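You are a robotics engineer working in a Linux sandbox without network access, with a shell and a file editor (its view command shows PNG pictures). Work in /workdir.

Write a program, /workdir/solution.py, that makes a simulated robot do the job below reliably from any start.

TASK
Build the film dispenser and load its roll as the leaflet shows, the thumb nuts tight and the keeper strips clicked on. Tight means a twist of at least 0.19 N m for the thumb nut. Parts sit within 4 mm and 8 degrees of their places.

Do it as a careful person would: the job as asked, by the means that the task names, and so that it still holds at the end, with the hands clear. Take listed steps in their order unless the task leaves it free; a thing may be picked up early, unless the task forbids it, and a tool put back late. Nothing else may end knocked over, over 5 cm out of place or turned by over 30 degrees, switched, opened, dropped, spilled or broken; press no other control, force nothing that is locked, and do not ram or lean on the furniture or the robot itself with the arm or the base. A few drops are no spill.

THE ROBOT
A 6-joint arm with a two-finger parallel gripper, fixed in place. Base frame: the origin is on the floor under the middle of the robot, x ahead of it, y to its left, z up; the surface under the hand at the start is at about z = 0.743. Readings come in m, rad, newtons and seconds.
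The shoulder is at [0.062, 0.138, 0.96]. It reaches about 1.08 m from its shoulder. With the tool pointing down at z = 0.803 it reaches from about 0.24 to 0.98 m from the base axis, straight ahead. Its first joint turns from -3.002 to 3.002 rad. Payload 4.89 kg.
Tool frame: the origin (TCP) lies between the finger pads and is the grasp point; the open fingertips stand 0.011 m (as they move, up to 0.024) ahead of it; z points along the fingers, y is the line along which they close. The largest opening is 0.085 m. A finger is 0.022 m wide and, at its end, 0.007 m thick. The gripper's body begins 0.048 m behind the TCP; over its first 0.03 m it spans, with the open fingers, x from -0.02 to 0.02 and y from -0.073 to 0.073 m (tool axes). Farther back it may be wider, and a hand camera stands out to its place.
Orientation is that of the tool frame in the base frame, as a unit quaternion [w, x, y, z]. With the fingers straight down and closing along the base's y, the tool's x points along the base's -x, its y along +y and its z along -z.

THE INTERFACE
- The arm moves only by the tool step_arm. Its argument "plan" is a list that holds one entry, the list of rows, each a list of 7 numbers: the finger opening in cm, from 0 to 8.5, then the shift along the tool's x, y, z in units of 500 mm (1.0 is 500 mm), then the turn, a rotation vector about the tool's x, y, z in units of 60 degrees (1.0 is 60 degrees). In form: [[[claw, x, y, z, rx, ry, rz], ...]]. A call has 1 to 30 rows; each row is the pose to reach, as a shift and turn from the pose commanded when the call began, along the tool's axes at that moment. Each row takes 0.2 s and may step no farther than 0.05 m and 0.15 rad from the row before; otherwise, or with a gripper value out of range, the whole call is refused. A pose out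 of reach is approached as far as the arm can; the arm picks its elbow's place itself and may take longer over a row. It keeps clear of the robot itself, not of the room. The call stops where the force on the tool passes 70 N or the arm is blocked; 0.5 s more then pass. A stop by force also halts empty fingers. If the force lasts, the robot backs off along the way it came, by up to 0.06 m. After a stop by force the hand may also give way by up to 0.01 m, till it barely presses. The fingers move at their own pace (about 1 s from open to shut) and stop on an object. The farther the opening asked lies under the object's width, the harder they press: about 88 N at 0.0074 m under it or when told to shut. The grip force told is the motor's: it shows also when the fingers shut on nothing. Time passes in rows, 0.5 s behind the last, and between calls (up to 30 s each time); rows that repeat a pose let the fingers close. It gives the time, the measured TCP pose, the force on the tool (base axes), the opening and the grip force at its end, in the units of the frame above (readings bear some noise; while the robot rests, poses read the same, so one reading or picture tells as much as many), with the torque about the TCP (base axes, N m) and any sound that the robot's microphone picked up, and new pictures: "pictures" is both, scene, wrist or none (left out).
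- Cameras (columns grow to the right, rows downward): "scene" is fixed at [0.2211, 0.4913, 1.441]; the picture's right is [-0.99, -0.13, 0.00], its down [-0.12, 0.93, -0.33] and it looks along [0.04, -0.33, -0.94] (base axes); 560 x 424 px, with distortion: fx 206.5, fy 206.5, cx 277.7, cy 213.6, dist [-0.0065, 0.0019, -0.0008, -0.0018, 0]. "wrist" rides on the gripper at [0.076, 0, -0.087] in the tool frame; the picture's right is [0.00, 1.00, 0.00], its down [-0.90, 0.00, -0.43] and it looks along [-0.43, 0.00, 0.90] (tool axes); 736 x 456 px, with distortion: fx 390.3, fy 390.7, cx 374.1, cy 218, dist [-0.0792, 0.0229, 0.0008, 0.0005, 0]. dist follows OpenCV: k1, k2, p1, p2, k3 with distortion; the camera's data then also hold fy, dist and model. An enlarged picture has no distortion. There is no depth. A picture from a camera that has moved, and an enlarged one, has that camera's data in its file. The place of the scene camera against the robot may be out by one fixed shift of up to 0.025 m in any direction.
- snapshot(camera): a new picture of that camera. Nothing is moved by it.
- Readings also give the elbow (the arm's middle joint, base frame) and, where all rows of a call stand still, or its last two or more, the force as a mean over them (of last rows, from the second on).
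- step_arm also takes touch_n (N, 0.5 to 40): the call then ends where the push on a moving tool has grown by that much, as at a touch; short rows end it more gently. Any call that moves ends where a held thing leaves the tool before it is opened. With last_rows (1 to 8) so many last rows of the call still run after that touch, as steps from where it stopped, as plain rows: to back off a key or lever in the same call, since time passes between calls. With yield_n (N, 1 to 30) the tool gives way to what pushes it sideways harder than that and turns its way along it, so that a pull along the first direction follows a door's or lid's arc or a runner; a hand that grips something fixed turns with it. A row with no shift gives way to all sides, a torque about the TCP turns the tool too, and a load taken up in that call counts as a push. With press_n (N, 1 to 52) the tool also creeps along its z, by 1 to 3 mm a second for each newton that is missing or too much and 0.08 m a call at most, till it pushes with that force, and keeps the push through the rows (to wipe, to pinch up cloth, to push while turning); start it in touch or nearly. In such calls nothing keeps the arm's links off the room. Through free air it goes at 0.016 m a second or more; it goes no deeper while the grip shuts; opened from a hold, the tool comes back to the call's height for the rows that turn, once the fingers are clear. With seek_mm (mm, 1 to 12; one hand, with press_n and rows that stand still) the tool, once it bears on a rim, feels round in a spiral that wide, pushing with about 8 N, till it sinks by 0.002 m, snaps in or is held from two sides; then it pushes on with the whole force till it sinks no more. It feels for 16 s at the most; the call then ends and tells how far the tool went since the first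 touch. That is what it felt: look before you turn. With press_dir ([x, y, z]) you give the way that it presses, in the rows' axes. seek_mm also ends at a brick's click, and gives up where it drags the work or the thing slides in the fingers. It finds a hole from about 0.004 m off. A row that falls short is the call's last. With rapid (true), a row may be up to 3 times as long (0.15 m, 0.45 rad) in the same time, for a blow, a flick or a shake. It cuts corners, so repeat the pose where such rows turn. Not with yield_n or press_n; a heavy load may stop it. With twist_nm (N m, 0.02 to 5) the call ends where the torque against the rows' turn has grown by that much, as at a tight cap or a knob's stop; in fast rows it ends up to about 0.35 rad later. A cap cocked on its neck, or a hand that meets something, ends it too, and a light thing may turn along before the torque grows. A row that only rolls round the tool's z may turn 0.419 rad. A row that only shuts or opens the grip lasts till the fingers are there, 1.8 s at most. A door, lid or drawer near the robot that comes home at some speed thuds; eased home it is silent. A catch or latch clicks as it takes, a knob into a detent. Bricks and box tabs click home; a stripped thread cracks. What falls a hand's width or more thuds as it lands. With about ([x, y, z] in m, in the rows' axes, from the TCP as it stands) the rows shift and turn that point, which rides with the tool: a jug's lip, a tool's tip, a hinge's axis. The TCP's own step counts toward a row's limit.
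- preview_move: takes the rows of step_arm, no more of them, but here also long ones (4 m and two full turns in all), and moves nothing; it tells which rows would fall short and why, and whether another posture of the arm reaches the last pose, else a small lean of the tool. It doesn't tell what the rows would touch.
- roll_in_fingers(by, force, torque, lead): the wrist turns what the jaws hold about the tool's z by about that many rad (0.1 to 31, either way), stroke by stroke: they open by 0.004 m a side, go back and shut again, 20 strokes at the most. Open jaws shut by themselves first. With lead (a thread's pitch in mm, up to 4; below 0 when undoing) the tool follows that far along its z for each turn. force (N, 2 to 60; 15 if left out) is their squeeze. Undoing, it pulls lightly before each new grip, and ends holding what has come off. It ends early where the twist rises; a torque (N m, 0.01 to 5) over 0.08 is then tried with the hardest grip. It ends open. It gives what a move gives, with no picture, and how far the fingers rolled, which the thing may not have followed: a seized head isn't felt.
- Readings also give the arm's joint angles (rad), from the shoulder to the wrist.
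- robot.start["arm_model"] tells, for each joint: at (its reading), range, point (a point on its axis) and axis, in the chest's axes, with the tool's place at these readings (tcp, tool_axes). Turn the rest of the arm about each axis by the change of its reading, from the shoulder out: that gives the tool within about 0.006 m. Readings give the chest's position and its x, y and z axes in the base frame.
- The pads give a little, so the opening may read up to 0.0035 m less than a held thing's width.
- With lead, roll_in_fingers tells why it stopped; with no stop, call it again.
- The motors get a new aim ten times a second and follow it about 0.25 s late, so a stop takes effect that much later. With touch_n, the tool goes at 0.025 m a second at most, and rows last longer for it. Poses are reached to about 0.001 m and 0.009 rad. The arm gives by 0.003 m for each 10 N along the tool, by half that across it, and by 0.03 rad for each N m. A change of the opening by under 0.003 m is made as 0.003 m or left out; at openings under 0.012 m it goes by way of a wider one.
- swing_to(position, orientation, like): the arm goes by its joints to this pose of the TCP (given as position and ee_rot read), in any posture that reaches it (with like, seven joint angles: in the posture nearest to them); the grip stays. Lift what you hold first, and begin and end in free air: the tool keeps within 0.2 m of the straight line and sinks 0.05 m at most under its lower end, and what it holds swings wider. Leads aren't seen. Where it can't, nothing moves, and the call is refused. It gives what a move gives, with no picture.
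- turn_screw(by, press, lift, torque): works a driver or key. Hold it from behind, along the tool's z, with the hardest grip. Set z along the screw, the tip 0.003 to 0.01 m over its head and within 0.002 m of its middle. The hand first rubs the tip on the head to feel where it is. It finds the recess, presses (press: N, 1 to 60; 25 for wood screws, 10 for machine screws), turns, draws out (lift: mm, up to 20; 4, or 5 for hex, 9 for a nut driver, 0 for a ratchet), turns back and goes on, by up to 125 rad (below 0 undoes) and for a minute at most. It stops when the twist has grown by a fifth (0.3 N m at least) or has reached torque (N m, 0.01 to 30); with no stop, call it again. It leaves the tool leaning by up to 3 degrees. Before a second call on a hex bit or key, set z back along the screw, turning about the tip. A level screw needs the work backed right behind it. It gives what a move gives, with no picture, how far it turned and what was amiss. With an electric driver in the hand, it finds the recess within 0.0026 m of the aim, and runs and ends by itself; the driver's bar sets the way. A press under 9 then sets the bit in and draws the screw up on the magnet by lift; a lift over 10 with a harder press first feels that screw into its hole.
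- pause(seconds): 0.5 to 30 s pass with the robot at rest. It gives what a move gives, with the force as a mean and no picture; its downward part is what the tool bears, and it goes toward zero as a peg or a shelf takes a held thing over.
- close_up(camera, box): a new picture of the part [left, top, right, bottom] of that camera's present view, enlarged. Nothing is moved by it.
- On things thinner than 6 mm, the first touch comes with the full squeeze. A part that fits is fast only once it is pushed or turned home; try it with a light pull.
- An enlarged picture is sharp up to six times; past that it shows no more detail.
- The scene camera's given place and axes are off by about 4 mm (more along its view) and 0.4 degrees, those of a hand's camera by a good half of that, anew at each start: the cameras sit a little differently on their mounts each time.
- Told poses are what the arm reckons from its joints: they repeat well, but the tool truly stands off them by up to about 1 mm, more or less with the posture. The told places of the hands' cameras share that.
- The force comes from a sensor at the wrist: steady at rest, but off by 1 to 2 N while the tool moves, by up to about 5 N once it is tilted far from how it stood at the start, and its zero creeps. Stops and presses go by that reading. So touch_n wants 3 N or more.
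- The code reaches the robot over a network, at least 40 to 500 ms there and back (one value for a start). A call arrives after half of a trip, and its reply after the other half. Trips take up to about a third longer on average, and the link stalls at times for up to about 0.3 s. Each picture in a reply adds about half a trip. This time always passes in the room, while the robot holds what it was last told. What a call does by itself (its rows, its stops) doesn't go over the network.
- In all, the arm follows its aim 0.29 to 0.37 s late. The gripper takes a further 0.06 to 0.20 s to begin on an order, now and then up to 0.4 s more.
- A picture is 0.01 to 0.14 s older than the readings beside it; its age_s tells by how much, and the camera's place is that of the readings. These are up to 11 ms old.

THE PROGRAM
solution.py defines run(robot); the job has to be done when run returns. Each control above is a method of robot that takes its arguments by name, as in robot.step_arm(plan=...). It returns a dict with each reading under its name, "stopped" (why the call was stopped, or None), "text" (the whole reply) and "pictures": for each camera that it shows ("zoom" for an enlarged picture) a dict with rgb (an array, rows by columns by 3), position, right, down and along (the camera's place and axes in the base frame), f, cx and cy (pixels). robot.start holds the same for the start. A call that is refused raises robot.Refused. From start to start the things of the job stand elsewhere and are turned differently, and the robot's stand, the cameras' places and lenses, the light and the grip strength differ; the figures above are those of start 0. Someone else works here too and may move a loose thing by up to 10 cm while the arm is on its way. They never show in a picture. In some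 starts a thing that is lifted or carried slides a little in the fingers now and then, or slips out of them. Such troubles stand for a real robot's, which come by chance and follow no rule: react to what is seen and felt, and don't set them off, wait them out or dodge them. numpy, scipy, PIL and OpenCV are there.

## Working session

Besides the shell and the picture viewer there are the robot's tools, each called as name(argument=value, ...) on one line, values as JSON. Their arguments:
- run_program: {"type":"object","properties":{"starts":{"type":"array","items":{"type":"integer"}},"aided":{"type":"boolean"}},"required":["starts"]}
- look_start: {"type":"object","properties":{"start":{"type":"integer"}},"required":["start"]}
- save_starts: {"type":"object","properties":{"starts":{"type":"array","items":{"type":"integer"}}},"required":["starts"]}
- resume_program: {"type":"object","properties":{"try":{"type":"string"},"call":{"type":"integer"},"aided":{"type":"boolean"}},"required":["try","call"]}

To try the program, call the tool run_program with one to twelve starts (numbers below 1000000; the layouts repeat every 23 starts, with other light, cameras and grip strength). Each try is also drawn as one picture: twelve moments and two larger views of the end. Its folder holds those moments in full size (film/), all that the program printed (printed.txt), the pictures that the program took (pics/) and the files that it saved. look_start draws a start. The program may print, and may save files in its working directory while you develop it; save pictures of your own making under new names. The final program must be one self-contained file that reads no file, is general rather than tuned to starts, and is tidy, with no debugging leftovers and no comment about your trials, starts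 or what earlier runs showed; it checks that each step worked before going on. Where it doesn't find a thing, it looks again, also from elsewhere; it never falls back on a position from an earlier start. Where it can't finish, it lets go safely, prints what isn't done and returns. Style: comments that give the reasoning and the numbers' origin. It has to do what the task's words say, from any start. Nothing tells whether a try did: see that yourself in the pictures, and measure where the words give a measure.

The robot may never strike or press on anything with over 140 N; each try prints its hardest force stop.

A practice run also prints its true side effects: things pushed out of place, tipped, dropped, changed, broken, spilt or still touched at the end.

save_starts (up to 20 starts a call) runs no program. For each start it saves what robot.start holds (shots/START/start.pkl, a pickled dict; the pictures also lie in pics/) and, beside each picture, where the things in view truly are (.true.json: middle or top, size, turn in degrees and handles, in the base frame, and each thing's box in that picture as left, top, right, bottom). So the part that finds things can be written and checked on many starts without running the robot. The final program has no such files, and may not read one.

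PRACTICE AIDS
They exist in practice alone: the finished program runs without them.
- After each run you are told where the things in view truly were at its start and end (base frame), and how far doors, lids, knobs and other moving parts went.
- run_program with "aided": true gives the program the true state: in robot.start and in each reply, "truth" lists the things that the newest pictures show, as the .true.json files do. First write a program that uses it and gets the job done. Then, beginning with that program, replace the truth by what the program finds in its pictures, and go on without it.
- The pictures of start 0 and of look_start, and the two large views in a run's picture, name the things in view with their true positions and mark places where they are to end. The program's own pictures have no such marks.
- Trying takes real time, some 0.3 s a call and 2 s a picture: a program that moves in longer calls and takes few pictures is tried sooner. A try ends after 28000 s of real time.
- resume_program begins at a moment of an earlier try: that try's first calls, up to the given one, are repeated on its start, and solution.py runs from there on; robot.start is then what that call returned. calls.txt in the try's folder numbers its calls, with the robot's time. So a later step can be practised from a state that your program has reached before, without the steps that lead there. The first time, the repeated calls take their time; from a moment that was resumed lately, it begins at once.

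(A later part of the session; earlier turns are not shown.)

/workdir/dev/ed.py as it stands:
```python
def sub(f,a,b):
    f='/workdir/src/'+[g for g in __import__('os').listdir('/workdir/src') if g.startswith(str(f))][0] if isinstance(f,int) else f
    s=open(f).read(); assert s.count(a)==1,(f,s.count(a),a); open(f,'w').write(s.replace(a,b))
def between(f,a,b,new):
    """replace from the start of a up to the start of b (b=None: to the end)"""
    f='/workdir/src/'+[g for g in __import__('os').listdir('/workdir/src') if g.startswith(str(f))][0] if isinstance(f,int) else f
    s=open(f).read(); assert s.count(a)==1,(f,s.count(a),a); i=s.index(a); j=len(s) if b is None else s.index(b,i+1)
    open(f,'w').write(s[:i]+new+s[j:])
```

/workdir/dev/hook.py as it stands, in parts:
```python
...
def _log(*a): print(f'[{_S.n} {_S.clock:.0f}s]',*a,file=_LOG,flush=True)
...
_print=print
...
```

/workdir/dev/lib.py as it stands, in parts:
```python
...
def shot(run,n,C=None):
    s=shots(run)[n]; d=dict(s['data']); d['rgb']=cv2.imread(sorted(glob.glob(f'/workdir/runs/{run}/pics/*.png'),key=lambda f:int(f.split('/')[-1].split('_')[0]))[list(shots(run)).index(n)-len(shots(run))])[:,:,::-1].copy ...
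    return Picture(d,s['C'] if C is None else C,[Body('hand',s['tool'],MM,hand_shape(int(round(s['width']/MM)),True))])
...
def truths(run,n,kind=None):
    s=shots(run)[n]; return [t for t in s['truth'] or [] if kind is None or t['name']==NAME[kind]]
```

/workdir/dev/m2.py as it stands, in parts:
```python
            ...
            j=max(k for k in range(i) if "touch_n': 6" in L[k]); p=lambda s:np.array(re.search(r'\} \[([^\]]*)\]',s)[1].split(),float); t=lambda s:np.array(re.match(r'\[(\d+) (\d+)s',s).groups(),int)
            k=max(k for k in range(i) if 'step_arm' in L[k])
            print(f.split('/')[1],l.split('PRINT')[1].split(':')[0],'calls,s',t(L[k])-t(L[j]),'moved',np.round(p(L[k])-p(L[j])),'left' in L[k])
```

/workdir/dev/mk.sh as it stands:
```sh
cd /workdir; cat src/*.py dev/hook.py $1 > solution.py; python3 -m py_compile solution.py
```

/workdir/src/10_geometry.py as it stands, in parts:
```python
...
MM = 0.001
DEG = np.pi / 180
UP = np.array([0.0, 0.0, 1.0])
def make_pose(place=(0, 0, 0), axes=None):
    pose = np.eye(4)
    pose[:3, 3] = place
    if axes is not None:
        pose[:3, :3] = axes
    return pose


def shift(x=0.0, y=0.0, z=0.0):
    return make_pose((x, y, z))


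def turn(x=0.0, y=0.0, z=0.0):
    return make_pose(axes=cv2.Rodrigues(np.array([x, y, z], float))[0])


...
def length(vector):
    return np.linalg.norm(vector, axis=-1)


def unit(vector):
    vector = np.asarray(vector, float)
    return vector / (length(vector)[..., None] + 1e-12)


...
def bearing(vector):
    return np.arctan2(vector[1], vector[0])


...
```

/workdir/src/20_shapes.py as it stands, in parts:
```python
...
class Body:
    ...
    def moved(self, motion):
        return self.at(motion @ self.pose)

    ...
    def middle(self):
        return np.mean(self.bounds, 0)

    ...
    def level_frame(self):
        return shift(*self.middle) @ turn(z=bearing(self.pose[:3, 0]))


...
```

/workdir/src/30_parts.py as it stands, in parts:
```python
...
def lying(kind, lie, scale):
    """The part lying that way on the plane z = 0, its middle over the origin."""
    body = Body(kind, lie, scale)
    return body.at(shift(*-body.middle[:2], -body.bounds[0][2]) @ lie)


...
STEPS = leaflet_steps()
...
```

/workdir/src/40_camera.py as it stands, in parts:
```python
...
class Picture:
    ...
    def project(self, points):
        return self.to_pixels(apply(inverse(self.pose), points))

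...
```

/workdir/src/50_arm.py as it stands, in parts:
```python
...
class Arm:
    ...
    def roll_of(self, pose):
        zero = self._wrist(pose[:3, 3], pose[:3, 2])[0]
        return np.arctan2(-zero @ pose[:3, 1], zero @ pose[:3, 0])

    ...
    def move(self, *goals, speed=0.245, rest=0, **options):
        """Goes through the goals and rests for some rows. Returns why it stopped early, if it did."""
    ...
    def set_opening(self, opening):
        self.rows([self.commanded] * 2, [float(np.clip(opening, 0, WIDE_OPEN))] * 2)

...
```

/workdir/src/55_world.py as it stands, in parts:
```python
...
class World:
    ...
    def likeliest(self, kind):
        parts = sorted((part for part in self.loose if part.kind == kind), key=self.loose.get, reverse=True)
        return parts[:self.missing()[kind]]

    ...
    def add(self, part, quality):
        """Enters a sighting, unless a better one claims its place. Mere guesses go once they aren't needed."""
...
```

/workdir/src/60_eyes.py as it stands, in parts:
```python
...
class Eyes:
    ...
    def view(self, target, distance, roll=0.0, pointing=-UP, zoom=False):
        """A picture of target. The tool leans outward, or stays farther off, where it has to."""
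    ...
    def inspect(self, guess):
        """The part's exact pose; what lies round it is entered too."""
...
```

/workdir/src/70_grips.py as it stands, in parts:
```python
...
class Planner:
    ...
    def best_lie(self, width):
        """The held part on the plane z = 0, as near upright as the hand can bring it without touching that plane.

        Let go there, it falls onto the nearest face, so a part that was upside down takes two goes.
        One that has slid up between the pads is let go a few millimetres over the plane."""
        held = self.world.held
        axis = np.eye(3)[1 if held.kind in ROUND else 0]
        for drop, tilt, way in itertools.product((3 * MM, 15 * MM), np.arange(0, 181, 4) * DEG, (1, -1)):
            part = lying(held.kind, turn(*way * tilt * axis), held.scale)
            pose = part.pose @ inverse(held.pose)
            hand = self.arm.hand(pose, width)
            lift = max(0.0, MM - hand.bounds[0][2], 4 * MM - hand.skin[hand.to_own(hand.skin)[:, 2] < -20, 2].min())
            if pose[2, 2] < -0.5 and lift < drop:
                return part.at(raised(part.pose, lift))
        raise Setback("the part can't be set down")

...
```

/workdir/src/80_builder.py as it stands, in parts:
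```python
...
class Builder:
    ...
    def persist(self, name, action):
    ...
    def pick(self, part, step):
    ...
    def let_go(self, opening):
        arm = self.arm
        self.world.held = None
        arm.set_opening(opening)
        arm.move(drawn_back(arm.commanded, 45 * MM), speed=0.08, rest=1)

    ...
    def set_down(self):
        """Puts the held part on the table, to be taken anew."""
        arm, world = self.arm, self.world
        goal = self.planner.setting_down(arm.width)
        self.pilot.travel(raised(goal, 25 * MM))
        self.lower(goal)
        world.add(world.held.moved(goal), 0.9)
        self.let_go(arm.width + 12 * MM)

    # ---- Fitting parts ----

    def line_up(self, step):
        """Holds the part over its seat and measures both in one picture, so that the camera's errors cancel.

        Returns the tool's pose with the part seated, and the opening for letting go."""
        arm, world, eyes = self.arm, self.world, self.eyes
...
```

View /workdir/runs/031_start14/film.png

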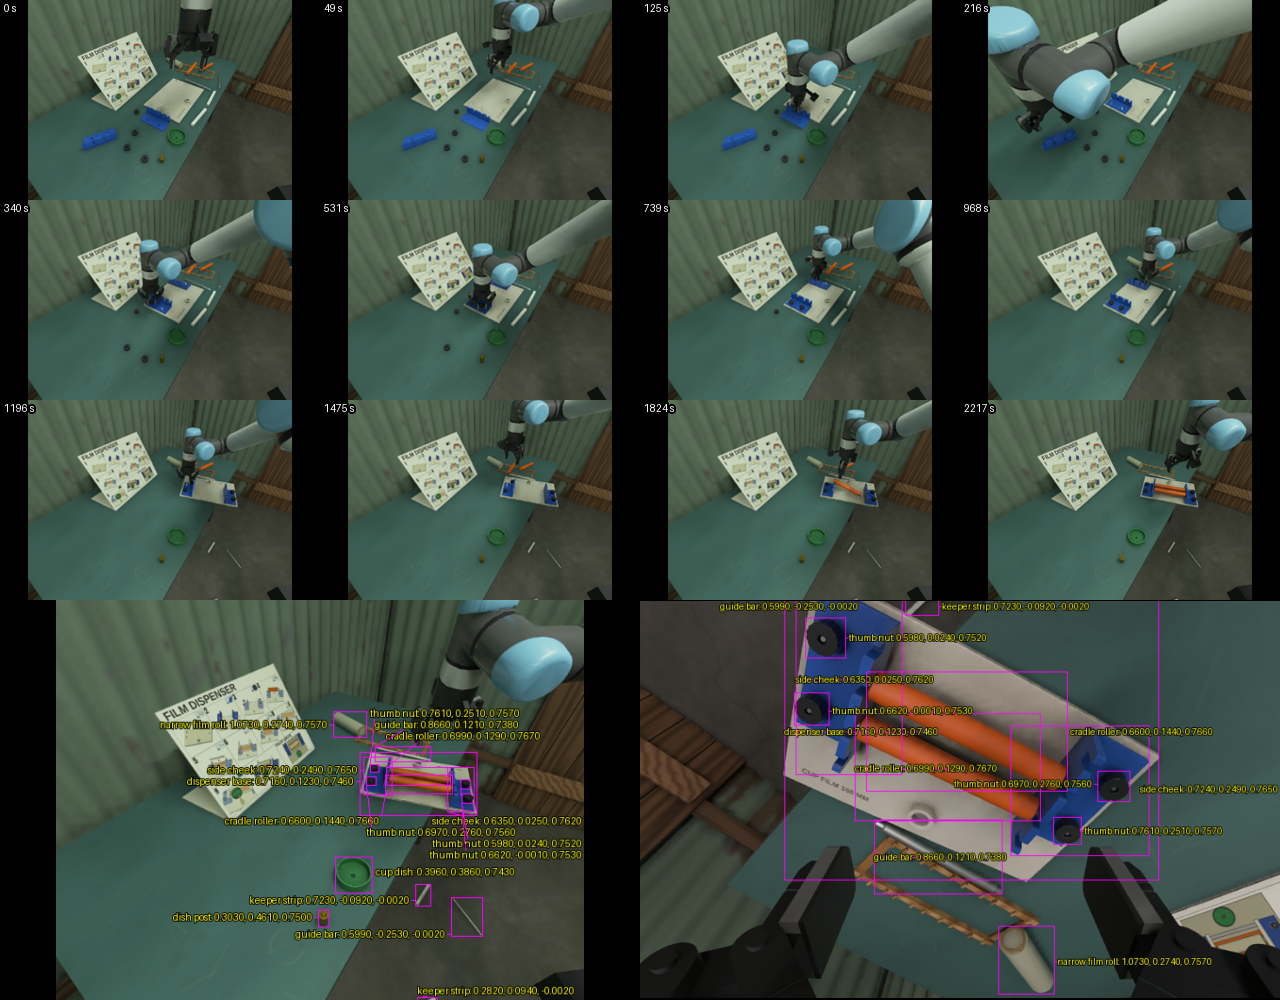

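```bash
cd /workdir; sed -n 169,237p runs/031_start14/log.txt | sed -E "s/step_arm //; s/\[.*'heard/ HEARD/" | cut -c1-190; echo; cat runs/031_start0/printed.txt; tail -2 runs/031_start0/log.txt | cut -c1-150; for s in 1 2 3 4 8 10 13 17; do tail -1 runs/031_start$s/log.txt | cut -c1-60;  stat -c %y runs/031_start$s/log.txt; done; free -m
```

```text
[367 854s]  grip nut [704.4 271.8 751.3] r 0.70 cost 0.5 fits 1 lean 0 roll 0.5 open+18 t 0.9
[372 864s]   fit fit_closely nut 0.62/0.75 n 118 [  0.5   0.5  -0.3 167.  -34.3   0. ] err [-1.1  2.3 -3. ] tilt 51 pic [370, 372]
[372 864s]  grip nut [704.8 271.8 751.4] r 0.70 cost 2.4 fits 1 lean 9 roll 0.7 open+18 t 2.5
[375 874s]   fit last_look nut 0.46/0.66 n 82 [ 0.5 -0.2  0.   0.   0.   0. ] err [-0.6  2.1 -3. ] tilt 51 pic [375]
[380 882s]    {'touch_n': 6} [702.4 269.7 771.3] F [0.6 0.7 0.8] Mz 0.01 w 0.0437 0.0 []
[387 893s]   fit locate_held nut 0.36/0.54 n 80 [ 1.2  0.2 -0.4  1.  -1.6 -0.1] err [-1.4  0.7 -3.1] tilt 55 pic [387]
[387 893s]   fit locate_held nut 0.46/0.59 n 85 [ -0.4   0.    3.4   0.7 154.3  -0.2] err [ 0.1  0.6 -6.9] tilt 55 pic [387]
[387 893s]   fit locate_base base 0.89/0.95 n 549 [ 0.4  0.4  0.   0.   0.  -1.6] err [0.1 1.4 2.3] tilt 0 pic [387]
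[387 893s]   fit locate_seat base 1.00/1.00 n 125 [ 0.1 -0.3  0.   0.   0.  -0. ] err [0.  1.1 2.3] tilt 0 pic [387]
[390 897s]   fit locate_held nut 0.53/0.63 n 87 [ 0.1  0.3  0.3  0.3  1.2 -0.2] err [ 1.1  0.9 -6.5] tilt 64 pic [390]
[390 897s]   fit locate_held nut 0.56/0.64 n 89 [-0.1  0.3  0.6  3.1 -0.7 -0.8] err [ 1.4  0.9 -6.8] tilt 64 pic [390]
[390 897s]   fit locate_base base 0.85/0.94 n 620 [-0.1  0.1  0.   0.   0.  -0.7] err [0.1 1.5 2.3] tilt 0 pic [390]
[390 897s]   fit locate_seat base 0.97/0.97 n 154 [ 0.  -0.1  0.   0.   0.   1.4] err [-0.1  1.3  2.3] tilt 0 pic [390]
[395 906s]    {'touch_n': 4.5} [769.5 254.1 789.8] F [ 0.5 -0.1  0.5] Mz 0.01 w 0.026 28.2 ['stopped in row 6: the force on the tool changed by as much as was asked; the commanded pose now l
[395 906s]  lower short 11.3
[401 919s]    {'touch_n': 6} [773.1 255.5 778.7] F [0.3 0.4 0.4] Mz 0.02 w 0.0347 0.1 []
[407 928s]    {'twist_nm': 0.12, 'press_n': 4} [776.  252.8 774.2] F [ 0.2 -0.1 -0.1] Mz 0.01 w 0.0227 0.0 ['stopped in row 6: the torque grew by the amount asked; the commanded pose is now 
[412 936s]    {'press_n': 8} [773.2 255.3 777.7] F [-1.3 -3.4  8.6] Mz 0.06 w 0.0185 0.2 []
[413 938s]    {'press_n': 8} [773.3 255.9 777.8] F [ 1.5 -0.5  6.5] Mz 0.03 w 0.0179 0.0 []
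[414 940s]    {'press_n': 8} [773.3 255.5 777.8] F [-0.8 -3.4  7.4] Mz 0.07 w 0.0185 0.0 []
[415 942s]    {'press_n': 8} [773.2 255.6 777.9] F [ 1.5 -3.7  8.6] Mz 0.06 w 0.0179 0.1 []
[416 944s]    {'press_n': 8} [773.3 255.4 777.9] F [-1.3 -3.5  8.9] Mz 0.08 w 0.0185 0.0 []
[417 945s]    {'press_n': 8} [773.2 255.6 777.9] F [ 1.6 -2.9  7.1] Mz 0.04 w 0.0179 0.0 []
[418 947s]    {'press_n': 8} [773.2 255.5 777.9] F [ 1.7 -2.9  7.2] Mz 0.07 w 0.0179 0.1 []
[419 949s]    {'press_n': 8} [773.6 255.5 777.8] F [ 1.6 -1.2  9.5] Mz 0.04 w 0.0179 0.1 []
[420 951s]    {'press_n': 8} [773.3 255.7 777.8] F [ 1.1 -2.6  7. ] Mz 0.03 w 0.0179 0.0 []
[421 952s]    {'press_n': 8} [773.6 255.6 777.9] F [ 2.  -1.4  7.6] Mz -0.01 w 0.0179 0.0 []
[422 954s]    {'press_n': 8} [773.4 255.7 777.9] F [ 1.6 -1.6  9.1] Mz 0.02 w 0.0179 0.1 []
[423 956s]    {'press_n': 8} [773.  255.6 777.8] F [-0.8 -2.5  9.6] Mz 0.05 w 0.0179 0.1 []
[424 958s]    {'press_n': 8} [772.6 256.  777.7] F [-2. -2.  8.] Mz 0.05 w 0.0185 0.0 []
[425 960s]    {'press_n': 8} [772.5 256.2 777.7] F [-1.  -2.1  7.4] Mz 0.04 w 0.0185 0.1 []
[426 961s]    {'press_n': 8} [772.7 255.9 777.7] F [-1.7 -1.4  7.8] Mz 0.05 w 0.0185 0.1 []
[427 963s]    {'press_n': 8} [772.1 255.5 777.8] F [-2.  -1.4  8.1] Mz 0.05 w 0.0179 0.0 []
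[428 965s]    {'press_n': 8} [772.3 255.4 777.7] F [-2.5 -2.6  8.4] Mz 0.09 w 0.0179 0.1 []
[429 966s]    {'press_n': 8} [772.7 255.6 777.8] F [-1.4 -3.1  8.2] Mz 0.04 w 0.0179 0.0 []
[430 968s]    {'press_n': 8} [773.5 255.3 777.3] F [-0.3 -2.4  7. ] Mz 0.03 w 0.0185 0.0 []
[431 970s]    {'press_n': 8} [773.3 255.4 776.8] F [-0.7 -2.2  7.2] Mz 0.02 w 0.0185 0.2 []
[432 972s]    {'press_n': 8} [773.6 255.5 775.4] F [ 1.5 -2.8  7.5] Mz -0.02 w 0.0185 0.0 []
[433 974s]    {'press_n': 8} [773.  256.5 771.6] F [-2.  -0.1  9.2] Mz 0.02 w 0.0185 0.0 []
 HEARD: thud, thud']
 HEARD: thud']
[437 983s]    {'twist_nm': 0.12, 'press_n': 4} [775.3 254.5 771.8] F [-0.2 -0.4  1.4] Mz 0.0 w 0.0227 0.0 ['stopped in row 11: the torque grew by the amount asked; the commanded pose is now 
[442 991s]    {'press_n': 8} [773.7 255.3 771.8] F [-1.9 -1.1  9.6] Mz 0.0 w 0.0193 0.9 []
[445 1000s]    {'twist_nm': 0.12} [774.2 252.9 776.4] F [0.2 1.4 0.9] Mz -0.01 w 0.0216 0.0 ['stopped in row 17: the torque grew by the amount asked; the commanded pose is now the measured o
[449 1007s]    {'press_n': 8} [774.1 255.4 771.9] F [-1.8 -1.1  8.9] Mz 0.03 w 0.0188 0.6 []
[452 1017s]    {'twist_nm': 0.12} [773.3 255.2 776. ] F [0.2 0.4 0.2] Mz 0.0 w 0.0221 0.1 []
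[454 1027s]    {'twist_nm': 0.12} [773.1 255.6 775.6] F [0. 0. 0.] Mz 0.01 w 0.0221 0.2 []
[456 1037s]    {'twist_nm': 0.12} [773.3 255.6 775.7] F [-0.5 -0.1  0. ] Mz 0.02 w 0.0221 0.0 []
[458 1047s]    {'twist_nm': 0.12} [773.5 255.5 775.7] F [-0.1  0.1  0.2] Mz 0.0 w 0.0221 0.1 []
[460 1057s]    {'twist_nm': 0.12} [773.5 255.4 775.8] F [-0.2  0.7  0. ] Mz 0.0 w 0.0221 0.1 []
[462 1067s]    {'twist_nm': 0.12} [773.3 255.8 775.6] F [0.  0.4 0.4] Mz 0.03 w 0.0221 0.0 []
[464 1077s]    {'twist_nm': 0.12} [773.3 255.4 775.6] F [-0.6  0.1  0.2] Mz 0.01 w 0.0221 0.1 []
[466 1087s]    {'twist_nm': 0.12} [773.6 255.3 776.1] F [-0.4  0.4  0.1] Mz 0.01 w 0.0221 0.1 []
[473 1099s]    {'press_n': 8} [774.8 255.1 771.7] F [-0.7 -1.5 10.1] Mz 0.05 w 0.0188 0.2 []
[476 1108s]    {'twist_nm': 0.12} [773.2 255.8 775.3] F [ 0.1 -0.2  0.4] Mz 0.01 w 0.0221 0.1 []
[483 1120s]    {'press_n': 8} [774.  254.8 771.7] F [-1.9 -0.6  9.2] Mz 0.03 w 0.0193 1.0 []
[486 1130s]    {'twist_nm': 0.12} [773.6 255.9 775.9] F [ 0.2  0.7 -0.5] Mz 0.0 w 0.0224 0.0 []
[490 1138s]    {'press_n': 8} [774.2 255.7 772. ] F [-2.2 -0.8  9.4] Mz 0.05 w 0.0196 0.9 []
[493 1148s]    {'twist_nm': 0.12} [773.4 255.4 775.7] F [-0.2  0.4 -0.3] Mz 0.01 w 0.0224 0.0 []
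[497 1156s]    {'press_n': 8} [774.1 255.2 771.8] F [-2.7 -0.4 10.1] Mz 0.03 w 0.0188 1.7 []
[500 1165s]    {'twist_nm': 0.12} [773.7 255.4 775.6] F [-0.2  0.6  0.3] Mz 0.03 w 0.0221 0.0 []
[504 1173s]    {'press_n': 8} [774.1 255.5 771.8] F [-1.9 -0.9 10.2] Mz 0.02 w 0.0193 1.1 []
[507 1183s]    {'twist_nm': 0.12} [773.1 255.6 776. ] F [-0.1  0.5  0.4] Mz 0.04 w 0.0224 0.1 []
[512 1192s]    {'press_n': 8} [773.8 255.2 771.8] F [-1.7  1.6  8.7] Mz 0.03 w 0.0196 1.0 []
[520 1208s]   fit locate_base base 0.06/0.07 n 513 [-0.2 -1.   0.   0.   0.  -3.3] err [-51.7 215.9   3.3] tilt 1 pic [520]
[520 1208s]   fit locate_base base 0.07/0.09 n 514 [-1.5 -3.3  0.   0.   0.  13.2] err [-54.2 215.1   3.3] tilt 1 pic [520]
[523 1214s]   fit find_base_again base 0.76/0.85 n 899 [ -2.   -2.2   0.    0.    0.  -14.4] err [-2.1  0.6  3.3] tilt 1 pic [523]
[523 1214s]   fit find_base_again base 0.42/0.52 n 885 [  1.8   2.2   0.    0.    0.  -15.8] err [-2.   0.6  3.3] tilt 1 pic [523]
[523 1214s] PRINT front right nut: the base has been moved

[49 82s]  grip cheek [445.5 708.5 764.2] r 0.81 cost 0.4 fits 1 lean 0 roll -2.8 open+18 t 0.0
[49 82s]  grip cheek [459.4 550.3 764.6] r 0.68 cost 0.3 fits 1 lean 0 roll -1.7 open+18 t 0.0
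[50 69s]  feel -0.4
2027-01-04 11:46:21.367490897 +0000
[49 72s]  feel 0.8
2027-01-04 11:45:51.948399883 +0000
[51 69s]  feel 1.0
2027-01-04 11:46:04.651490192 +0000
[51 84s]  feel 0.8
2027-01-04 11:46:08.379490349 +0000
[93 132s]  feel 1.3
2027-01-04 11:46:39.707491670 +0000
[50 64s]  feel 0.9
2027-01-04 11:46:02.003490080 +0000
[48 68s]  feel 1.8
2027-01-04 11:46:22.415490941 +0000
[48 84s]  feel 0.9
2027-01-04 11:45:53.931489740 +0000
               total        used        free      shared  buff/cache   available
Mem:            3984         389        3519          13         309        3595
Swap:              0           0           0
```

```bash
cd /workdir; cat dev/mont.py; cat > dev/t9.py <<'E'
exec(open('/workdir/dev/lib.py').read())
run=sys.argv[1]; kind=sys.argv[2]; ims=[]
for n in map(int,sys.argv[3:]):
    p=shot(run,n); T=truths(run,n,kind); c=min((p.project(np.array(t['centre'])) for t in T),key=lambda c:length(c-(368,150)))
    w,h=(130,70) if kind not in('nut','post') else (52,28)
    im=cv2.getRectSubPix(p.rgb[:,:,::-1].copy(),(2*w,2*h),tuple(map(float,c))); ims.append(cv2.resize(im,(650,350),interpolation=cv2.INTER_CUBIC))
if len(ims)%2: ims.append(ims[0]*0)
cv2.imwrite('/workdir/pics/m.png',np.vstack([np.hstack(ims[i:i+2]) for i in range(0,len(ims),2)]))
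E
python3 dev/t9.py 031_start7 keeper 722 724 792 794 674 676; for r in runs/030* runs/028*; do s=$(grep -o 'SETUP scale [0-9.]*' $r/log.txt | cut -d' ' -f3); grep "snap" $r/log.txt | grep -oE " w [0-9.]+ [0-9.]+" | awk -v s=$s '{printf "%.2f(%d) ", $2*1000-13.1*s,$3}'; done
```

```text
import sys,cv2,numpy as np
def mont(files,out,cols=3,scale=1.0,flip=False,label=True):
    ims=[cv2.imread(f) if isinstance(f,str) else f for f in files]
    if flip: ims=[i[::-1,::-1].copy() for i in ims]
    ims=[cv2.resize(i,None,fx=scale,fy=scale,interpolation=cv2.INTER_AREA if scale<1 else cv2.INTER_CUBIC) for i in ims]
    h=max(i.shape[0] for i in ims); w=max(i.shape[1] for i in ims)
    rows=(len(ims)+cols-1)//cols
    W=np.zeros((rows*h,cols*w,3),np.uint8)
    for k,i in enumerate(ims):
        if label and isinstance(files[k],str): cv2.putText(i,'/'.join(files[k].split('/')[-3:])[-34:],(3,12),0,0.4,(0,255,255),1)
        W[k//cols*h:k//cols*h+i.shape[0],k%cols*w:k%cols*w+i.shape[1]]=i
    cv2.imwrite(out,W)
if __name__=='__main__':
    a=sys.argv[1:]
    mont(a[3:],'/workdir/pics/m.png',int(a[0]),float(a[1]),a[2]=='f')
-0.36(70) -0.36(73) 0.24(77) 0.24(73) -0.05(67) -0.05(66) -0.09(44) -0.09(49) 0.10(44) 0.10(45) 0.29(75) -0.21(67) -0.10(34) -0.10(30) 0.07(58) 0.07(59) -0.02(54) -0.02(58) -0.21(40) -0.21(37) -0.23(49) 0.07(43) -0.10(55) -0.10(63) -0.10(55) -0.36(67) -0.00(42) -0.00(43) 0.01(49) 0.01(54) 0.01(44) -0.30(32) 0.20(34) -0.13(30) -0.13(26) -0.13(32) -0.19(37) 
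```

View /workdir/pics/m.png

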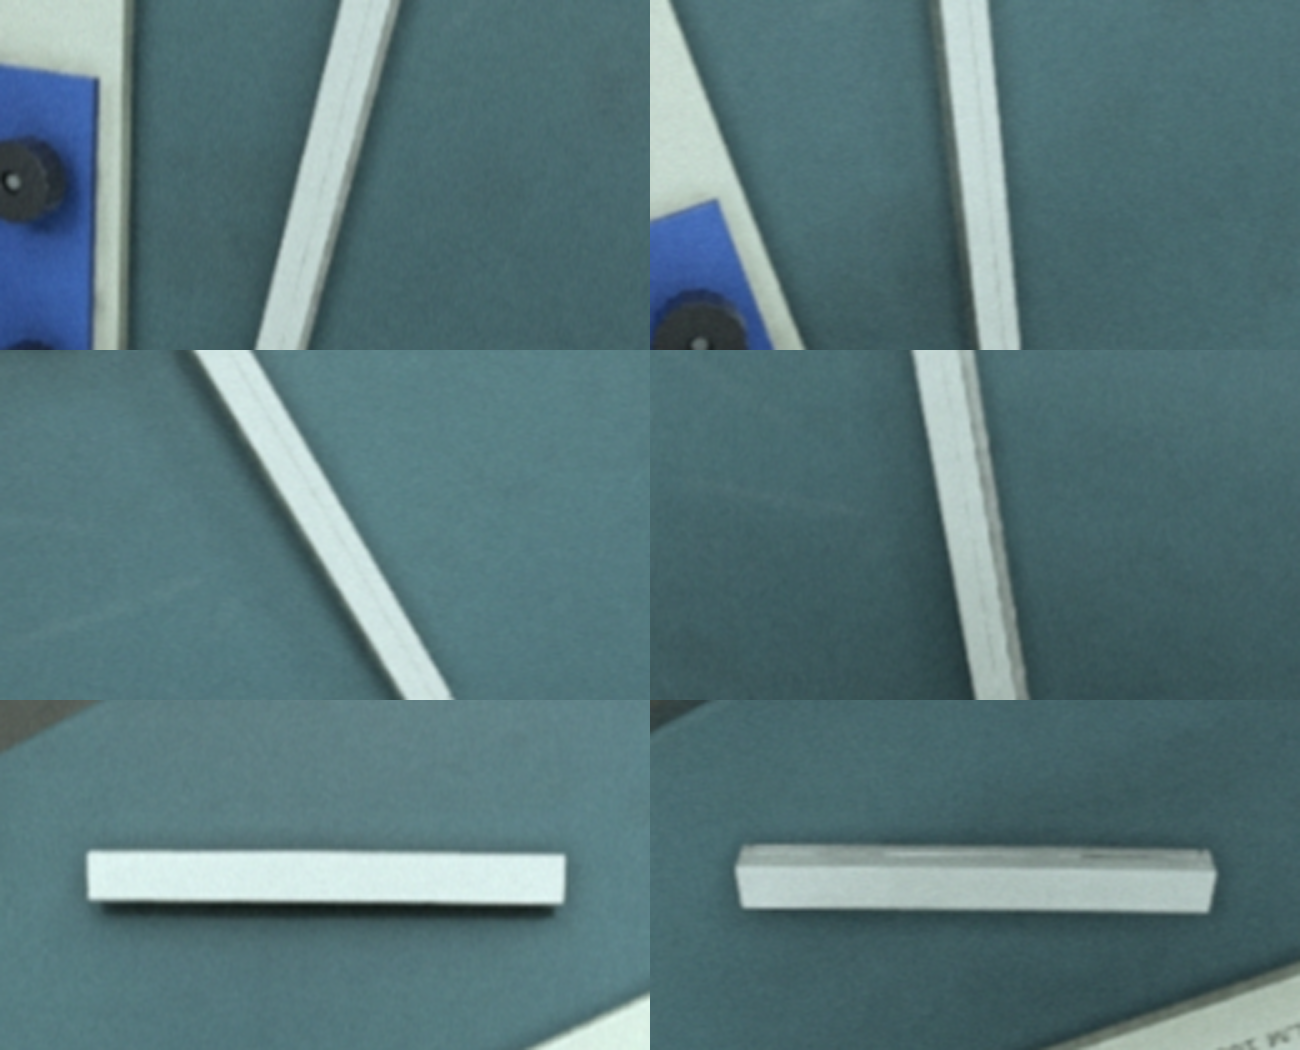

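```bash
cd /workdir; sed -n '/^class Body/,$p' src/20_shapes.py; cat > /tmp/e.py <<'E'
exec(open('/workdir/dev/ed.py').read())
sub(80,'''        world.add(world.held.moved(goal), 0.9)
        self.let_go(arm.width + 12 * MM)
''','''        world.add(world.held.moved(goal), 0.9)
        opening = arm.width + 12 * MM
        if abs(goal[2, 1]) > 0.6:
            # The part stands on an edge between slanted pads. Loosened and drawn off level, they tip it over.
            world.held, opening = None, arm.width + 4 * MM
            arm.set_opening(opening)
            arm.move(shift(*-25 * MM * unit(goal[:2, 2])) @ arm.commanded, speed=0.03)
        self.let_go(opening)
''')
sub(70,'itertools.product((3 * MM, 15 * MM), np.arange(0, 181, 4) * DEG, (1, -1))','itertools.product((MM, 15 * MM), np.arange(0, 181, 3) * DEG, (1, -1))')
E
python3 /tmp/e.py; cat > dev/ktest.py <<'E'

def _build(s):
    s.persist("looking round", s.eyes.set_up); w,arm,eyes=s.world,s.arm,s.eyes
    step=[t for t in STEPS if t.kind=='keeper'][0]; part=w.likeliest('keeper')[0]; belief=None
    for k in range(6):
        try:
            part=eyes.inspect(part)
            for way in (1,-1):
                side=way*part.level_frame[:3,1]; pointing=unit(-UP-0.55*side)
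                y=np.cross(side,UP); roll=arm.roll_of(make_pose(part.middle-0.12*pointing,np.column_stack([np.cross(y,pointing),y,pointing])))
                p=eyes.view(part.middle,0.21,np.clip(roll,-2.7,2.7),pointing,True); _log('OBL',p.no,part.pose.round(5).tolist())
            t=min((t for t in _S.truth if t['name']=='keeper strip'),key=lambda t:length(part.middle-t['centre']))
            _print('k',k,'tilt',t['tilt'],'seen %.0f'%(np.arccos(part.pose[2,2])/DEG))
            if k==5: break
            # pretend it is on its side, always to be rolled the same way about its x
            x=part.level_frame[:3,0]; x=x if belief is None or x@belief>0 else -x
            w.loose.pop(part); part=lying('keeper',turn(x=np.pi/2),part.scale).moved(shift(*part.middle[:2],w.table)@turn(z=bearing(x))); w.add(part,1.0)
            eyes.last_look=lambda p:p
            s.pick(part,step); _log('WIDTH %.2f'%((arm.width-13.1*part.scale)*1000),t['tilt']); before=set(w.loose); s.set_down()
            part=(set(w.loose)-before).pop(); belief=part.pose[:3,0]; _log('TILT %.0f'%(np.arccos(part.pose[2,2])/DEG))
        except Setback as e: _print(e); break
Builder.build=_build
E
sh dev/mk.sh dev/ktest.py
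```

```text
class Body:
    """A shape at a pose; scale is the length in metres of one unit of the shape."""

    def __init__(self, kind, pose, scale, shape=None):
        self.kind, self.pose, self.scale = kind, pose, scale
        self.shape = shape or SHAPES[kind]

    @property
    def place(self):
        return self.pose[:3, 3]

    def at(self, pose):
        return Body(self.kind, pose, self.scale, self.shape)

    def moved(self, motion):
        return self.at(motion @ self.pose)

    def to_world(self, points):
        return apply(self.pose, np.asarray(points, float) * self.scale)

    def to_own(self, points):
        return apply(inverse(self.pose), points) / self.scale

    def distance(self, points):
        return self.shape.distance(self.to_own(points)) * self.scale

    def skin(self):
        return self.to_world(np.vstack(skins_of(self.shape)))

    def bounds(self):
        return self.skin.min(0), self.skin.max(0)

    @property
    def middle(self):
        return np.mean(self.bounds, 0)

    @property
    def level_frame(self):
        return shift(*self.middle) @ turn(z=bearing(self.pose[:3, 0]))


class Cloud:
    """An obstacle of which only some points are known."""

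    def __init__(self, points):
        self.skin, self.tree = points, cKDTree(points)
        self.bounds = points.min(0), points.max(0)

    def distance(self, points):
        return self.tree.query(points)[0]


def clearance(bodies, obstacles, enough):
    """The least gap between the bodies and the obstacles, or enough where it is more than that."""
    gap = enough
    for pair in itertools.product(bodies, obstacles):
        for one, other in (pair, pair[::-1]):
            low, high = other.bounds[0] - enough, other.bounds[1] + enough
            if (one.bounds[1] > low).all() and (one.bounds[0] < high).all():
                near = one.skin[((one.skin > low) & (one.skin < high)).all(1)]
                if len(near):
                    gap = min(gap, other.distance(near).min())
    return gap
```

run_program(starts=[0,1,2,3,4,8], aided=true)

```text
start 0: the program ran to its end; ended at 385 s after 186 calls; force stops 0; side effects: none; picture: runs/032_start0/film.png
truly, at the start (base frame, m): dispenser base middle [0.573, 0.339, 0.758], turned -47.0 degrees; side cheek middle [0.459, 0.551, 0.764], turned -130.0 degrees; side cheek middle [0.445, 0.708, 0.764], turned -57.0 degrees; cradle roller middle [0.792, 0.083, 0.764], turned -45.0 degrees; guide bar middle [0.717, 0.007, 0.759], turned -45.0 degrees; cradle roller middle [0.835, 0.127, 0.764], turned -45.0 degrees; guide bar middle [0.752, 0.043, 0.759], turned -45.0 degrees; narrow film roll middle [0.793, 0.375, 0.764], turned -48.0 degrees; dish post middle [0.388, 0.749, 0.761], turned 160.0 degrees; cup dish middle [0.319, 0.371, 0.754], turned -36.0 degrees; thumb nut middle [0.28, 0.695, 0.751], turned -57.0 degrees; thumb nut middle [0.284, 0.456, 0.751], turned 172.0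 degrees; thumb nut middle [0.573, 0.597, 0.751], turned 11.0 degrees; thumb nut middle [0.217, 0.521, 0.751], turned 29.0 degrees; keeper strip middle [0.314, 0.571, 0.749], turned 132.0 degrees; keeper strip middle [0.538, 0.147, 0.749], turned 35.0 degrees
truly, at the end (base frame, m): dispenser base middle [0.573, 0.339, 0.758], turned -47.0 degrees; side cheek middle [0.459, 0.551, 0.764], turned -130.0 degrees; side cheek middle [0.445, 0.708, 0.764], turned -57.0 degrees; cradle roller middle [0.792, 0.083, 0.764], turned -45.0 degrees; guide bar middle [0.717, 0.007, 0.759], turned -45.0 degrees; cradle roller middle [0.835, 0.127, 0.764], turned -45.0 degrees; guide bar middle [0.752, 0.043, 0.759], turned -45.0 degrees; narrow film roll middle [0.793, 0.375, 0.764], turned -48.0 degrees; dish post middle [0.388, 0.749, 0.761], turned 160.0 degrees; cup dish middle [0.319, 0.371, 0.754], turned -36.0 degrees; thumb nut middle [0.28, 0.695, 0.751], turned -57.0 degrees; thumb nut middle [0.284, 0.456, 0.751], turned 172.0 degrees; thumb nut middle [0.573, 0.597, 0.751], turned 11.0 degrees; thumb nut middle [0.217, 0.521, 0.751], turned 29.0 degrees; keeper strip middle [0.314, 0.571, 0.749], turned 132.0 degrees; keeper strip middle [0.819, -0.123, 0.749], turned -90.0 degrees
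k 0 tilt 0 seen 0
k 1 tilt 90 seen 90
k 2 tilt 180 seen 180
k 3 tilt 180 seen 180
k 4 tilt 180 seen 180
k 5 tilt 180 seen 0
Not done: left cheek, right cheek, rear left nut, front left nut, rear right nut, front right nut, rear roller, front roller, rear bar, front bar, left keeper, right keeper, film roll, post, dish
calls 186 clock 385.2 wall 259 cpu 41

start 1: the program ran to its end; ended at 371 s after 209 calls; force stops 0; side effects: none; picture: runs/032_start1/film.png
truly, at the start (base frame, m): dispenser base middle [0.599, 0.331, 0.748], turned -48.0 degrees; side cheek middle [0.472, 0.55, 0.755], turned 124.0 degrees; side cheek middle [0.429, 0.728, 0.755], turned -137.0 degrees; cradle roller middle [0.795, 0.115, 0.754], turned -45.0 degrees; guide bar middle [0.646, 0.031, 0.739], turned 126.0 degrees; cradle roller middle [0.884, 0.105, 0.753], turned -43.0 degrees; guide bar middle [0.776, 0.043, 0.749], turned -63.0 degrees; narrow film roll middle [0.936, 0.269, 0.758], turned 28.0 degrees; cup dish middle [0.294, 0.535, 0.744], turned 40.0 degrees; thumb nut middle [0.303, 0.423, 0.741], turned 65.0 degrees; thumb nut middle [0.385, 0.595, 0.741], turned 141.0 degrees; thumb nut middle [0.36, 0.65, 0.741], turned -81.0 degrees; thumb nut middle [0.424, 0.438, 0.741], turned 121.0 degrees; keeper strip middle [0.367, 0.292, 0.739], turned 43.0 degrees; keeper strip middle [0.511, 0.169, 0.739], turned -130.0 degrees
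truly, at the end (base frame, m): dispenser base middle [0.599, 0.331, 0.748], turned -48.0 degrees; side cheek middle [0.472, 0.55, 0.755], turned 124.0 degrees; side cheek middle [0.429, 0.728, 0.755], turned -137.0 degrees; cradle roller middle [0.795, 0.115, 0.754], turned -45.0 degrees; guide bar middle [0.646, 0.031, 0.739], turned 126.0 degrees; cradle roller middle [0.884, 0.105, 0.753], turned -43.0 degrees; guide bar middle [0.776, 0.043, 0.749], turned -63.0 degrees; narrow film roll middle [0.936, 0.269, 0.758], turned 28.0 degrees; dish post middle [0.169, 0.606, 0.751], turned 145.0 degrees; cup dish middle [0.294, 0.535, 0.744], turned 40.0 degrees; thumb nut middle [0.303, 0.423, 0.741], turned 65.0 degrees; thumb nut middle [0.385, 0.595, 0.741], turned 141.0 degrees; thumb nut middle [0.36, 0.65, 0.741], turned -81.0 degrees; thumb nut middle [0.424, 0.438, 0.741], turned 121.0 degrees; keeper strip middle [0.2, 0.671, 0.739], turned 30.0 degrees; keeper strip middle [0.511, 0.169, 0.739], turned -130.0 degrees
k 0 tilt 0 seen 0
k 1 tilt 90 seen 90
k 2 tilt 180 seen 90
k 3 tilt 180 seen 90
k 4 tilt 180 seen 0
k 5 tilt 180 seen 0
Not done: left cheek, right cheek, rear left nut, front left nut, rear right nut, front right nut, rear roller, front roller, rear bar, front bar, left keeper, right keeper, film roll, post, dish
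calls 209 clock 370.9 wall 249 cpu 40

start 2: the program ran to its end; ended at 353 s after 190 calls; force stops 0; side effects: none; picture: runs/032_start2/film.png
truly, at the start (base frame, m): dispenser base middle [0.635, 0.281, 0.758], turned -51.0 degrees; side cheek middle [0.446, 0.495, 0.765], turned -167.0 degrees; side cheek middle [0.499, 0.63, 0.765], turned 48.0 degrees; cradle roller middle [0.854, 0.076, 0.764], turned -36.0 degrees; guide bar middle [0.669, 0.005, 0.749], turned -34.0 degrees; cradle roller middle [0.888, 0.123, 0.764], turned -36.0 degrees; guide bar middle [0.823, 0.032, 0.759], turned -36.0 degrees; narrow film roll middle [0.987, 0.241, 0.767], turned 22.0 degrees; dish post middle [0.29, 0.586, 0.761], turned -89.0 degrees; cup dish middle [0.341, 0.434, 0.754], turned -117.0 degrees; thumb nut middle [0.255, 0.512, 0.752], turned -155.0 degrees; thumb nut middle [0.357, 0.57, 0.752], turned 123.0 degrees; thumb nut middle [0.337, 0.612, 0.752], turned 145.0 degrees; thumb nut middle [0.41, 0.604, 0.752], turned 75.0 degrees; keeper strip middle [0.439, 0.242, 0.749], turned 15.0 degrees; keeper strip middle [0.572, 0.108, 0.749], turned 46.0 degrees
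truly, at the end (base frame, m): dispenser base middle [0.635, 0.281, 0.758], turned -51.0 degrees; side cheek middle [0.446, 0.495, 0.765], turned -167.0 degrees; side cheek middle [0.499, 0.63, 0.765], turned 48.0 degrees; cradle roller middle [0.854, 0.076, 0.764], turned -36.0 degrees; guide bar middle [0.669, 0.005, 0.749], turned -34.0 degrees; cradle roller middle [0.888, 0.123, 0.764], turned -36.0 degrees; guide bar middle [0.823, 0.032, 0.759], turned -36.0 degrees; narrow film roll middle [0.987, 0.241, 0.767], turned 22.0 degrees; dish post middle [0.29, 0.586, 0.761], turned -89.0 degrees; cup dish middle [0.341, 0.434, 0.754], turned -117.0 degrees; thumb nut middle [0.255, 0.512, 0.752], turned -155.0 degrees; thumb nut middle [0.357, 0.57, 0.752], turned 123.0 degrees; thumb nut middle [0.337, 0.612, 0.752], turned 145.0 degrees; thumb nut middle [0.41, 0.604, 0.752], turned 75.0 degrees; keeper strip middle [0.229, 0.583, 0.749], turned 150.0 degrees; keeper strip middle [0.572, 0.108, 0.749], turned 46.0 degrees
k 0 tilt 0 seen 0
k 1 tilt 90 seen 90
k 2 tilt 180 seen 0
k 3 tilt 180 seen 100
k 4 tilt 180 seen 90
k 5 tilt 180 seen 90
Not done: left cheek, right cheek, rear left nut, front left nut, rear right nut, front right nut, rear roller, front roller, rear bar, front bar, left keeper, right keeper, film roll, post, dish
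calls 190 clock 352.9 wall 234 cpu 41

start 3: the program ran to its end; ended at 119 s after 71 calls; force stops 0; side effects: none; picture: runs/032_start3/film.png
truly, at the start (base frame, m): dispenser base middle [0.606, 0.461, 0.759], turned -36.0 degrees; side cheek middle [0.419, 0.787, 0.766], turned 20.0 degrees; side cheek middle [0.203, 0.797, 0.766], turned 75.0 degrees; cradle roller middle [0.734, 0.15, 0.754], turned -43.0 degrees; guide bar middle [0.801, 0.188, 0.758], turned -36.0 degrees; cradle roller middle [0.91, 0.251, 0.764], turned -36.0 degrees; guide bar middle [0.827, 0.223, 0.758], turned -36.0 degrees; narrow film roll middle [0.925, 0.359, 0.774], turned -36.0 degrees; dish post middle [0.342, 0.583, 0.762], turned 131.0 degrees; cup dish middle [0.276, 0.502, 0.755], turned 92.0 degrees; thumb nut middle [0.354, 0.413, 0.752], turned -34.0 degrees; thumb nut middle [0.514, 0.72, 0.752], turned -31.0 degrees; thumb nut middle [0.399, 0.602, 0.752], turned -138.0 degrees; thumb nut middle [0.297, 0.697, 0.752], turned 88.0 degrees; keeper strip middle [0.421, 0.408, 0.749], turned 50.0 degrees; keeper strip middle [0.529, 0.296, 0.749], turned 51.0 degrees
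truly, at the end (base frame, m): dispenser base middle [0.606, 0.461, 0.759], turned -36.0 degrees; side cheek middle [0.419, 0.787, 0.766], turned 20.0 degrees; side cheek middle [0.203, 0.797, 0.766], turned 75.0 degrees; cradle roller middle [0.734, 0.15, 0.754], turned -43.0 degrees; guide bar middle [0.801, 0.188, 0.758], turned -36.0 degrees; cradle roller middle [0.91, 0.251, 0.764], turned -36.0 degrees; guide bar middle [0.827, 0.223, 0.758], turned -36.0 degrees; narrow film roll middle [0.925, 0.359, 0.774], turned -36.0 degrees; dish post middle [0.342, 0.583, 0.762], turned 131.0 degrees; cup dish middle [0.276, 0.502, 0.755], turned 92.0 degrees; thumb nut middle [0.354, 0.413, 0.752], turned -34.0 degrees; thumb nut middle [0.514, 0.72, 0.752], turned -31.0 degrees; thumb nut middle [0.399, 0.602, 0.752], turned -138.0 degrees; thumb nut middle [0.297, 0.697, 0.752], turned 88.0 degrees; keeper strip middle [0.421, 0.408, 0.749], turned 50.0 degrees; keeper strip middle [0.574, 0.228, 0.749], turned 51.0 degrees
k 0 tilt 0 seen 0
the fingers met something
Not done: left cheek, right cheek, rear left nut, front left nut, rear right nut, front right nut, rear roller, front roller, rear bar, front bar, left keeper, right keeper, film roll, post, dish
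calls 71 clock 118.8 wall 126 cpu 26

start 4: the program ran to its end; ended at 242 s after 114 calls; force stops 0; side effects: none; picture: runs/032_start4/film.png
truly, at the start (base frame, m): dispenser base middle [0.633, 0.393, 0.759], turned -49.0 degrees; side cheek middle [0.57, 0.633, 0.766], turned -73.0 degrees; side cheek middle [0.536, 0.813, 0.766], turned 116.0 degrees; cradle roller middle [0.846, 0.149, 0.766], turned -38.0 degrees; guide bar middle [0.783, 0.068, 0.76], turned -38.0 degrees; cradle roller middle [0.882, 0.195, 0.766], turned -38.0 degrees; guide bar middle [0.812, 0.106, 0.76], turned -38.0 degrees; narrow film roll middle [0.99, 0.284, 0.769], turned 24.0 degrees; dish post middle [0.358, 0.587, 0.762], turned 147.0 degrees; cup dish middle [0.411, 0.67, 0.755], turned -70.0 degrees; thumb nut middle [0.279, 0.73, 0.752], turned -103.0 degrees; thumb nut middle [0.779, 0.484, 0.752], turned -16.0 degrees; thumb nut middle [0.283, 0.614, 0.752], turned 122.0 degrees; thumb nut middle [0.455, 0.862, 0.752], turned 144.0 degrees; keeper strip middle [0.367, 0.462, 0.749], turned -136.0 degrees; keeper strip middle [0.602, 0.169, 0.749], turned -143.0 degrees
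truly, at the end (base frame, m): 
k 0 tilt 0 seen 0
k 1 tilt 90 seen 90
Not done: left cheek, right cheek, rear left nut, front left nut, rear right nut, front right nut, rear roller, front roller, rear bar, front bar, left keeper, right keeper, film roll, post, dish
Traceback (most recent call last):
  File "solution.py", line 2211, in run
    try: _run(_Robot(robot))
         ~~~~^^^^^^^^^^^^^^^
  File "solution.py", line 2136, in run
    builder.build()
    ~~~~~~~~~~~~~^^
  File "solution.py", line 2226, in _build
    t=min((t for t in _S.truth if t['name']=='keeper strip'),key=lambda t:length(part.middle-t['centre']))
ValueError: min() iterable argument is empty

calls 114 clock 242.2 wall 189 cpu 35

start 8: the program ran to its end; ended at 188 s after 103 calls; force stops 0; side effects: none; picture: runs/032_start8/film.png
truly, at the start (base frame, m): dispenser base middle [0.634, 0.362, 0.759], turned -47.0 degrees; side cheek middle [0.414, 0.622, 0.766], turned 40.0 degrees; side cheek middle [0.424, 0.751, 0.766], turned 41.0 degrees; cradle roller middle [0.86, 0.129, 0.764], turned -41.0 degrees; guide bar middle [0.802, -0.005, 0.749], turned -17.0 degrees; cradle roller middle [0.896, 0.171, 0.764], turned -41.0 degrees; guide bar middle [0.827, 0.09, 0.759], turned -41.0 degrees; narrow film roll middle [1.016, 0.316, 0.765], turned 116.0 degrees; dish post middle [0.317, 0.573, 0.762], turned 93.0 degrees; cup dish middle [0.314, 0.416, 0.755], turned 161.0 degrees; thumb nut middle [0.543, 0.693, 0.752], turned 32.0 degrees; thumb nut middle [0.209, 0.601, 0.752], turned 54.0 degrees; thumb nut middle [0.232, 0.642, 0.752], turned -37.0 degrees; thumb nut middle [0.483, 0.526, 0.752], turned -139.0 degrees; keeper strip middle [0.436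, 0.32, 0.749], turned 32.0 degrees; keeper strip middle [0.562, 0.2, 0.749], turned 30.0 degrees
truly, at the end (base frame, m): dispenser base middle [0.634, 0.362, 0.759], turned -47.0 degrees; side cheek middle [0.414, 0.622, 0.766], turned 40.0 degrees; side cheek middle [0.424, 0.751, 0.766], turned 41.0 degrees; cradle roller middle [0.86, 0.129, 0.764], turned -41.0 degrees; guide bar middle [0.802, -0.005, 0.749], turned -17.0 degrees; guide bar middle [0.827, 0.09, 0.759], turned -41.0 degrees; dish post middle [0.317, 0.573, 0.762], turned 93.0 degrees; cup dish middle [0.314, 0.416, 0.755], turned 161.0 degrees; thumb nut middle [0.543, 0.693, 0.752], turned 32.0 degrees; thumb nut middle [0.209, 0.601, 0.752], turned 54.0 degrees; thumb nut middle [0.232, 0.642, 0.752], turned -37.0 degrees; keeper strip middle [0.436, 0.32, 0.749], turned 32.0 degrees; keeper strip middle [0.139, 0.789, 0.75], turned 140.0 degrees
k 0 tilt 0 seen 0
k 1 tilt 90 seen 90
the fingers didn't get the keeper
Not done: left cheek, right cheek, rear left nut, front left nut, rear right nut, front right nut, rear roller, front roller, rear bar, front bar, left keeper, right keeper, film roll, post, dish
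calls 103 clock 188.0 wall 145 cpu 30
```

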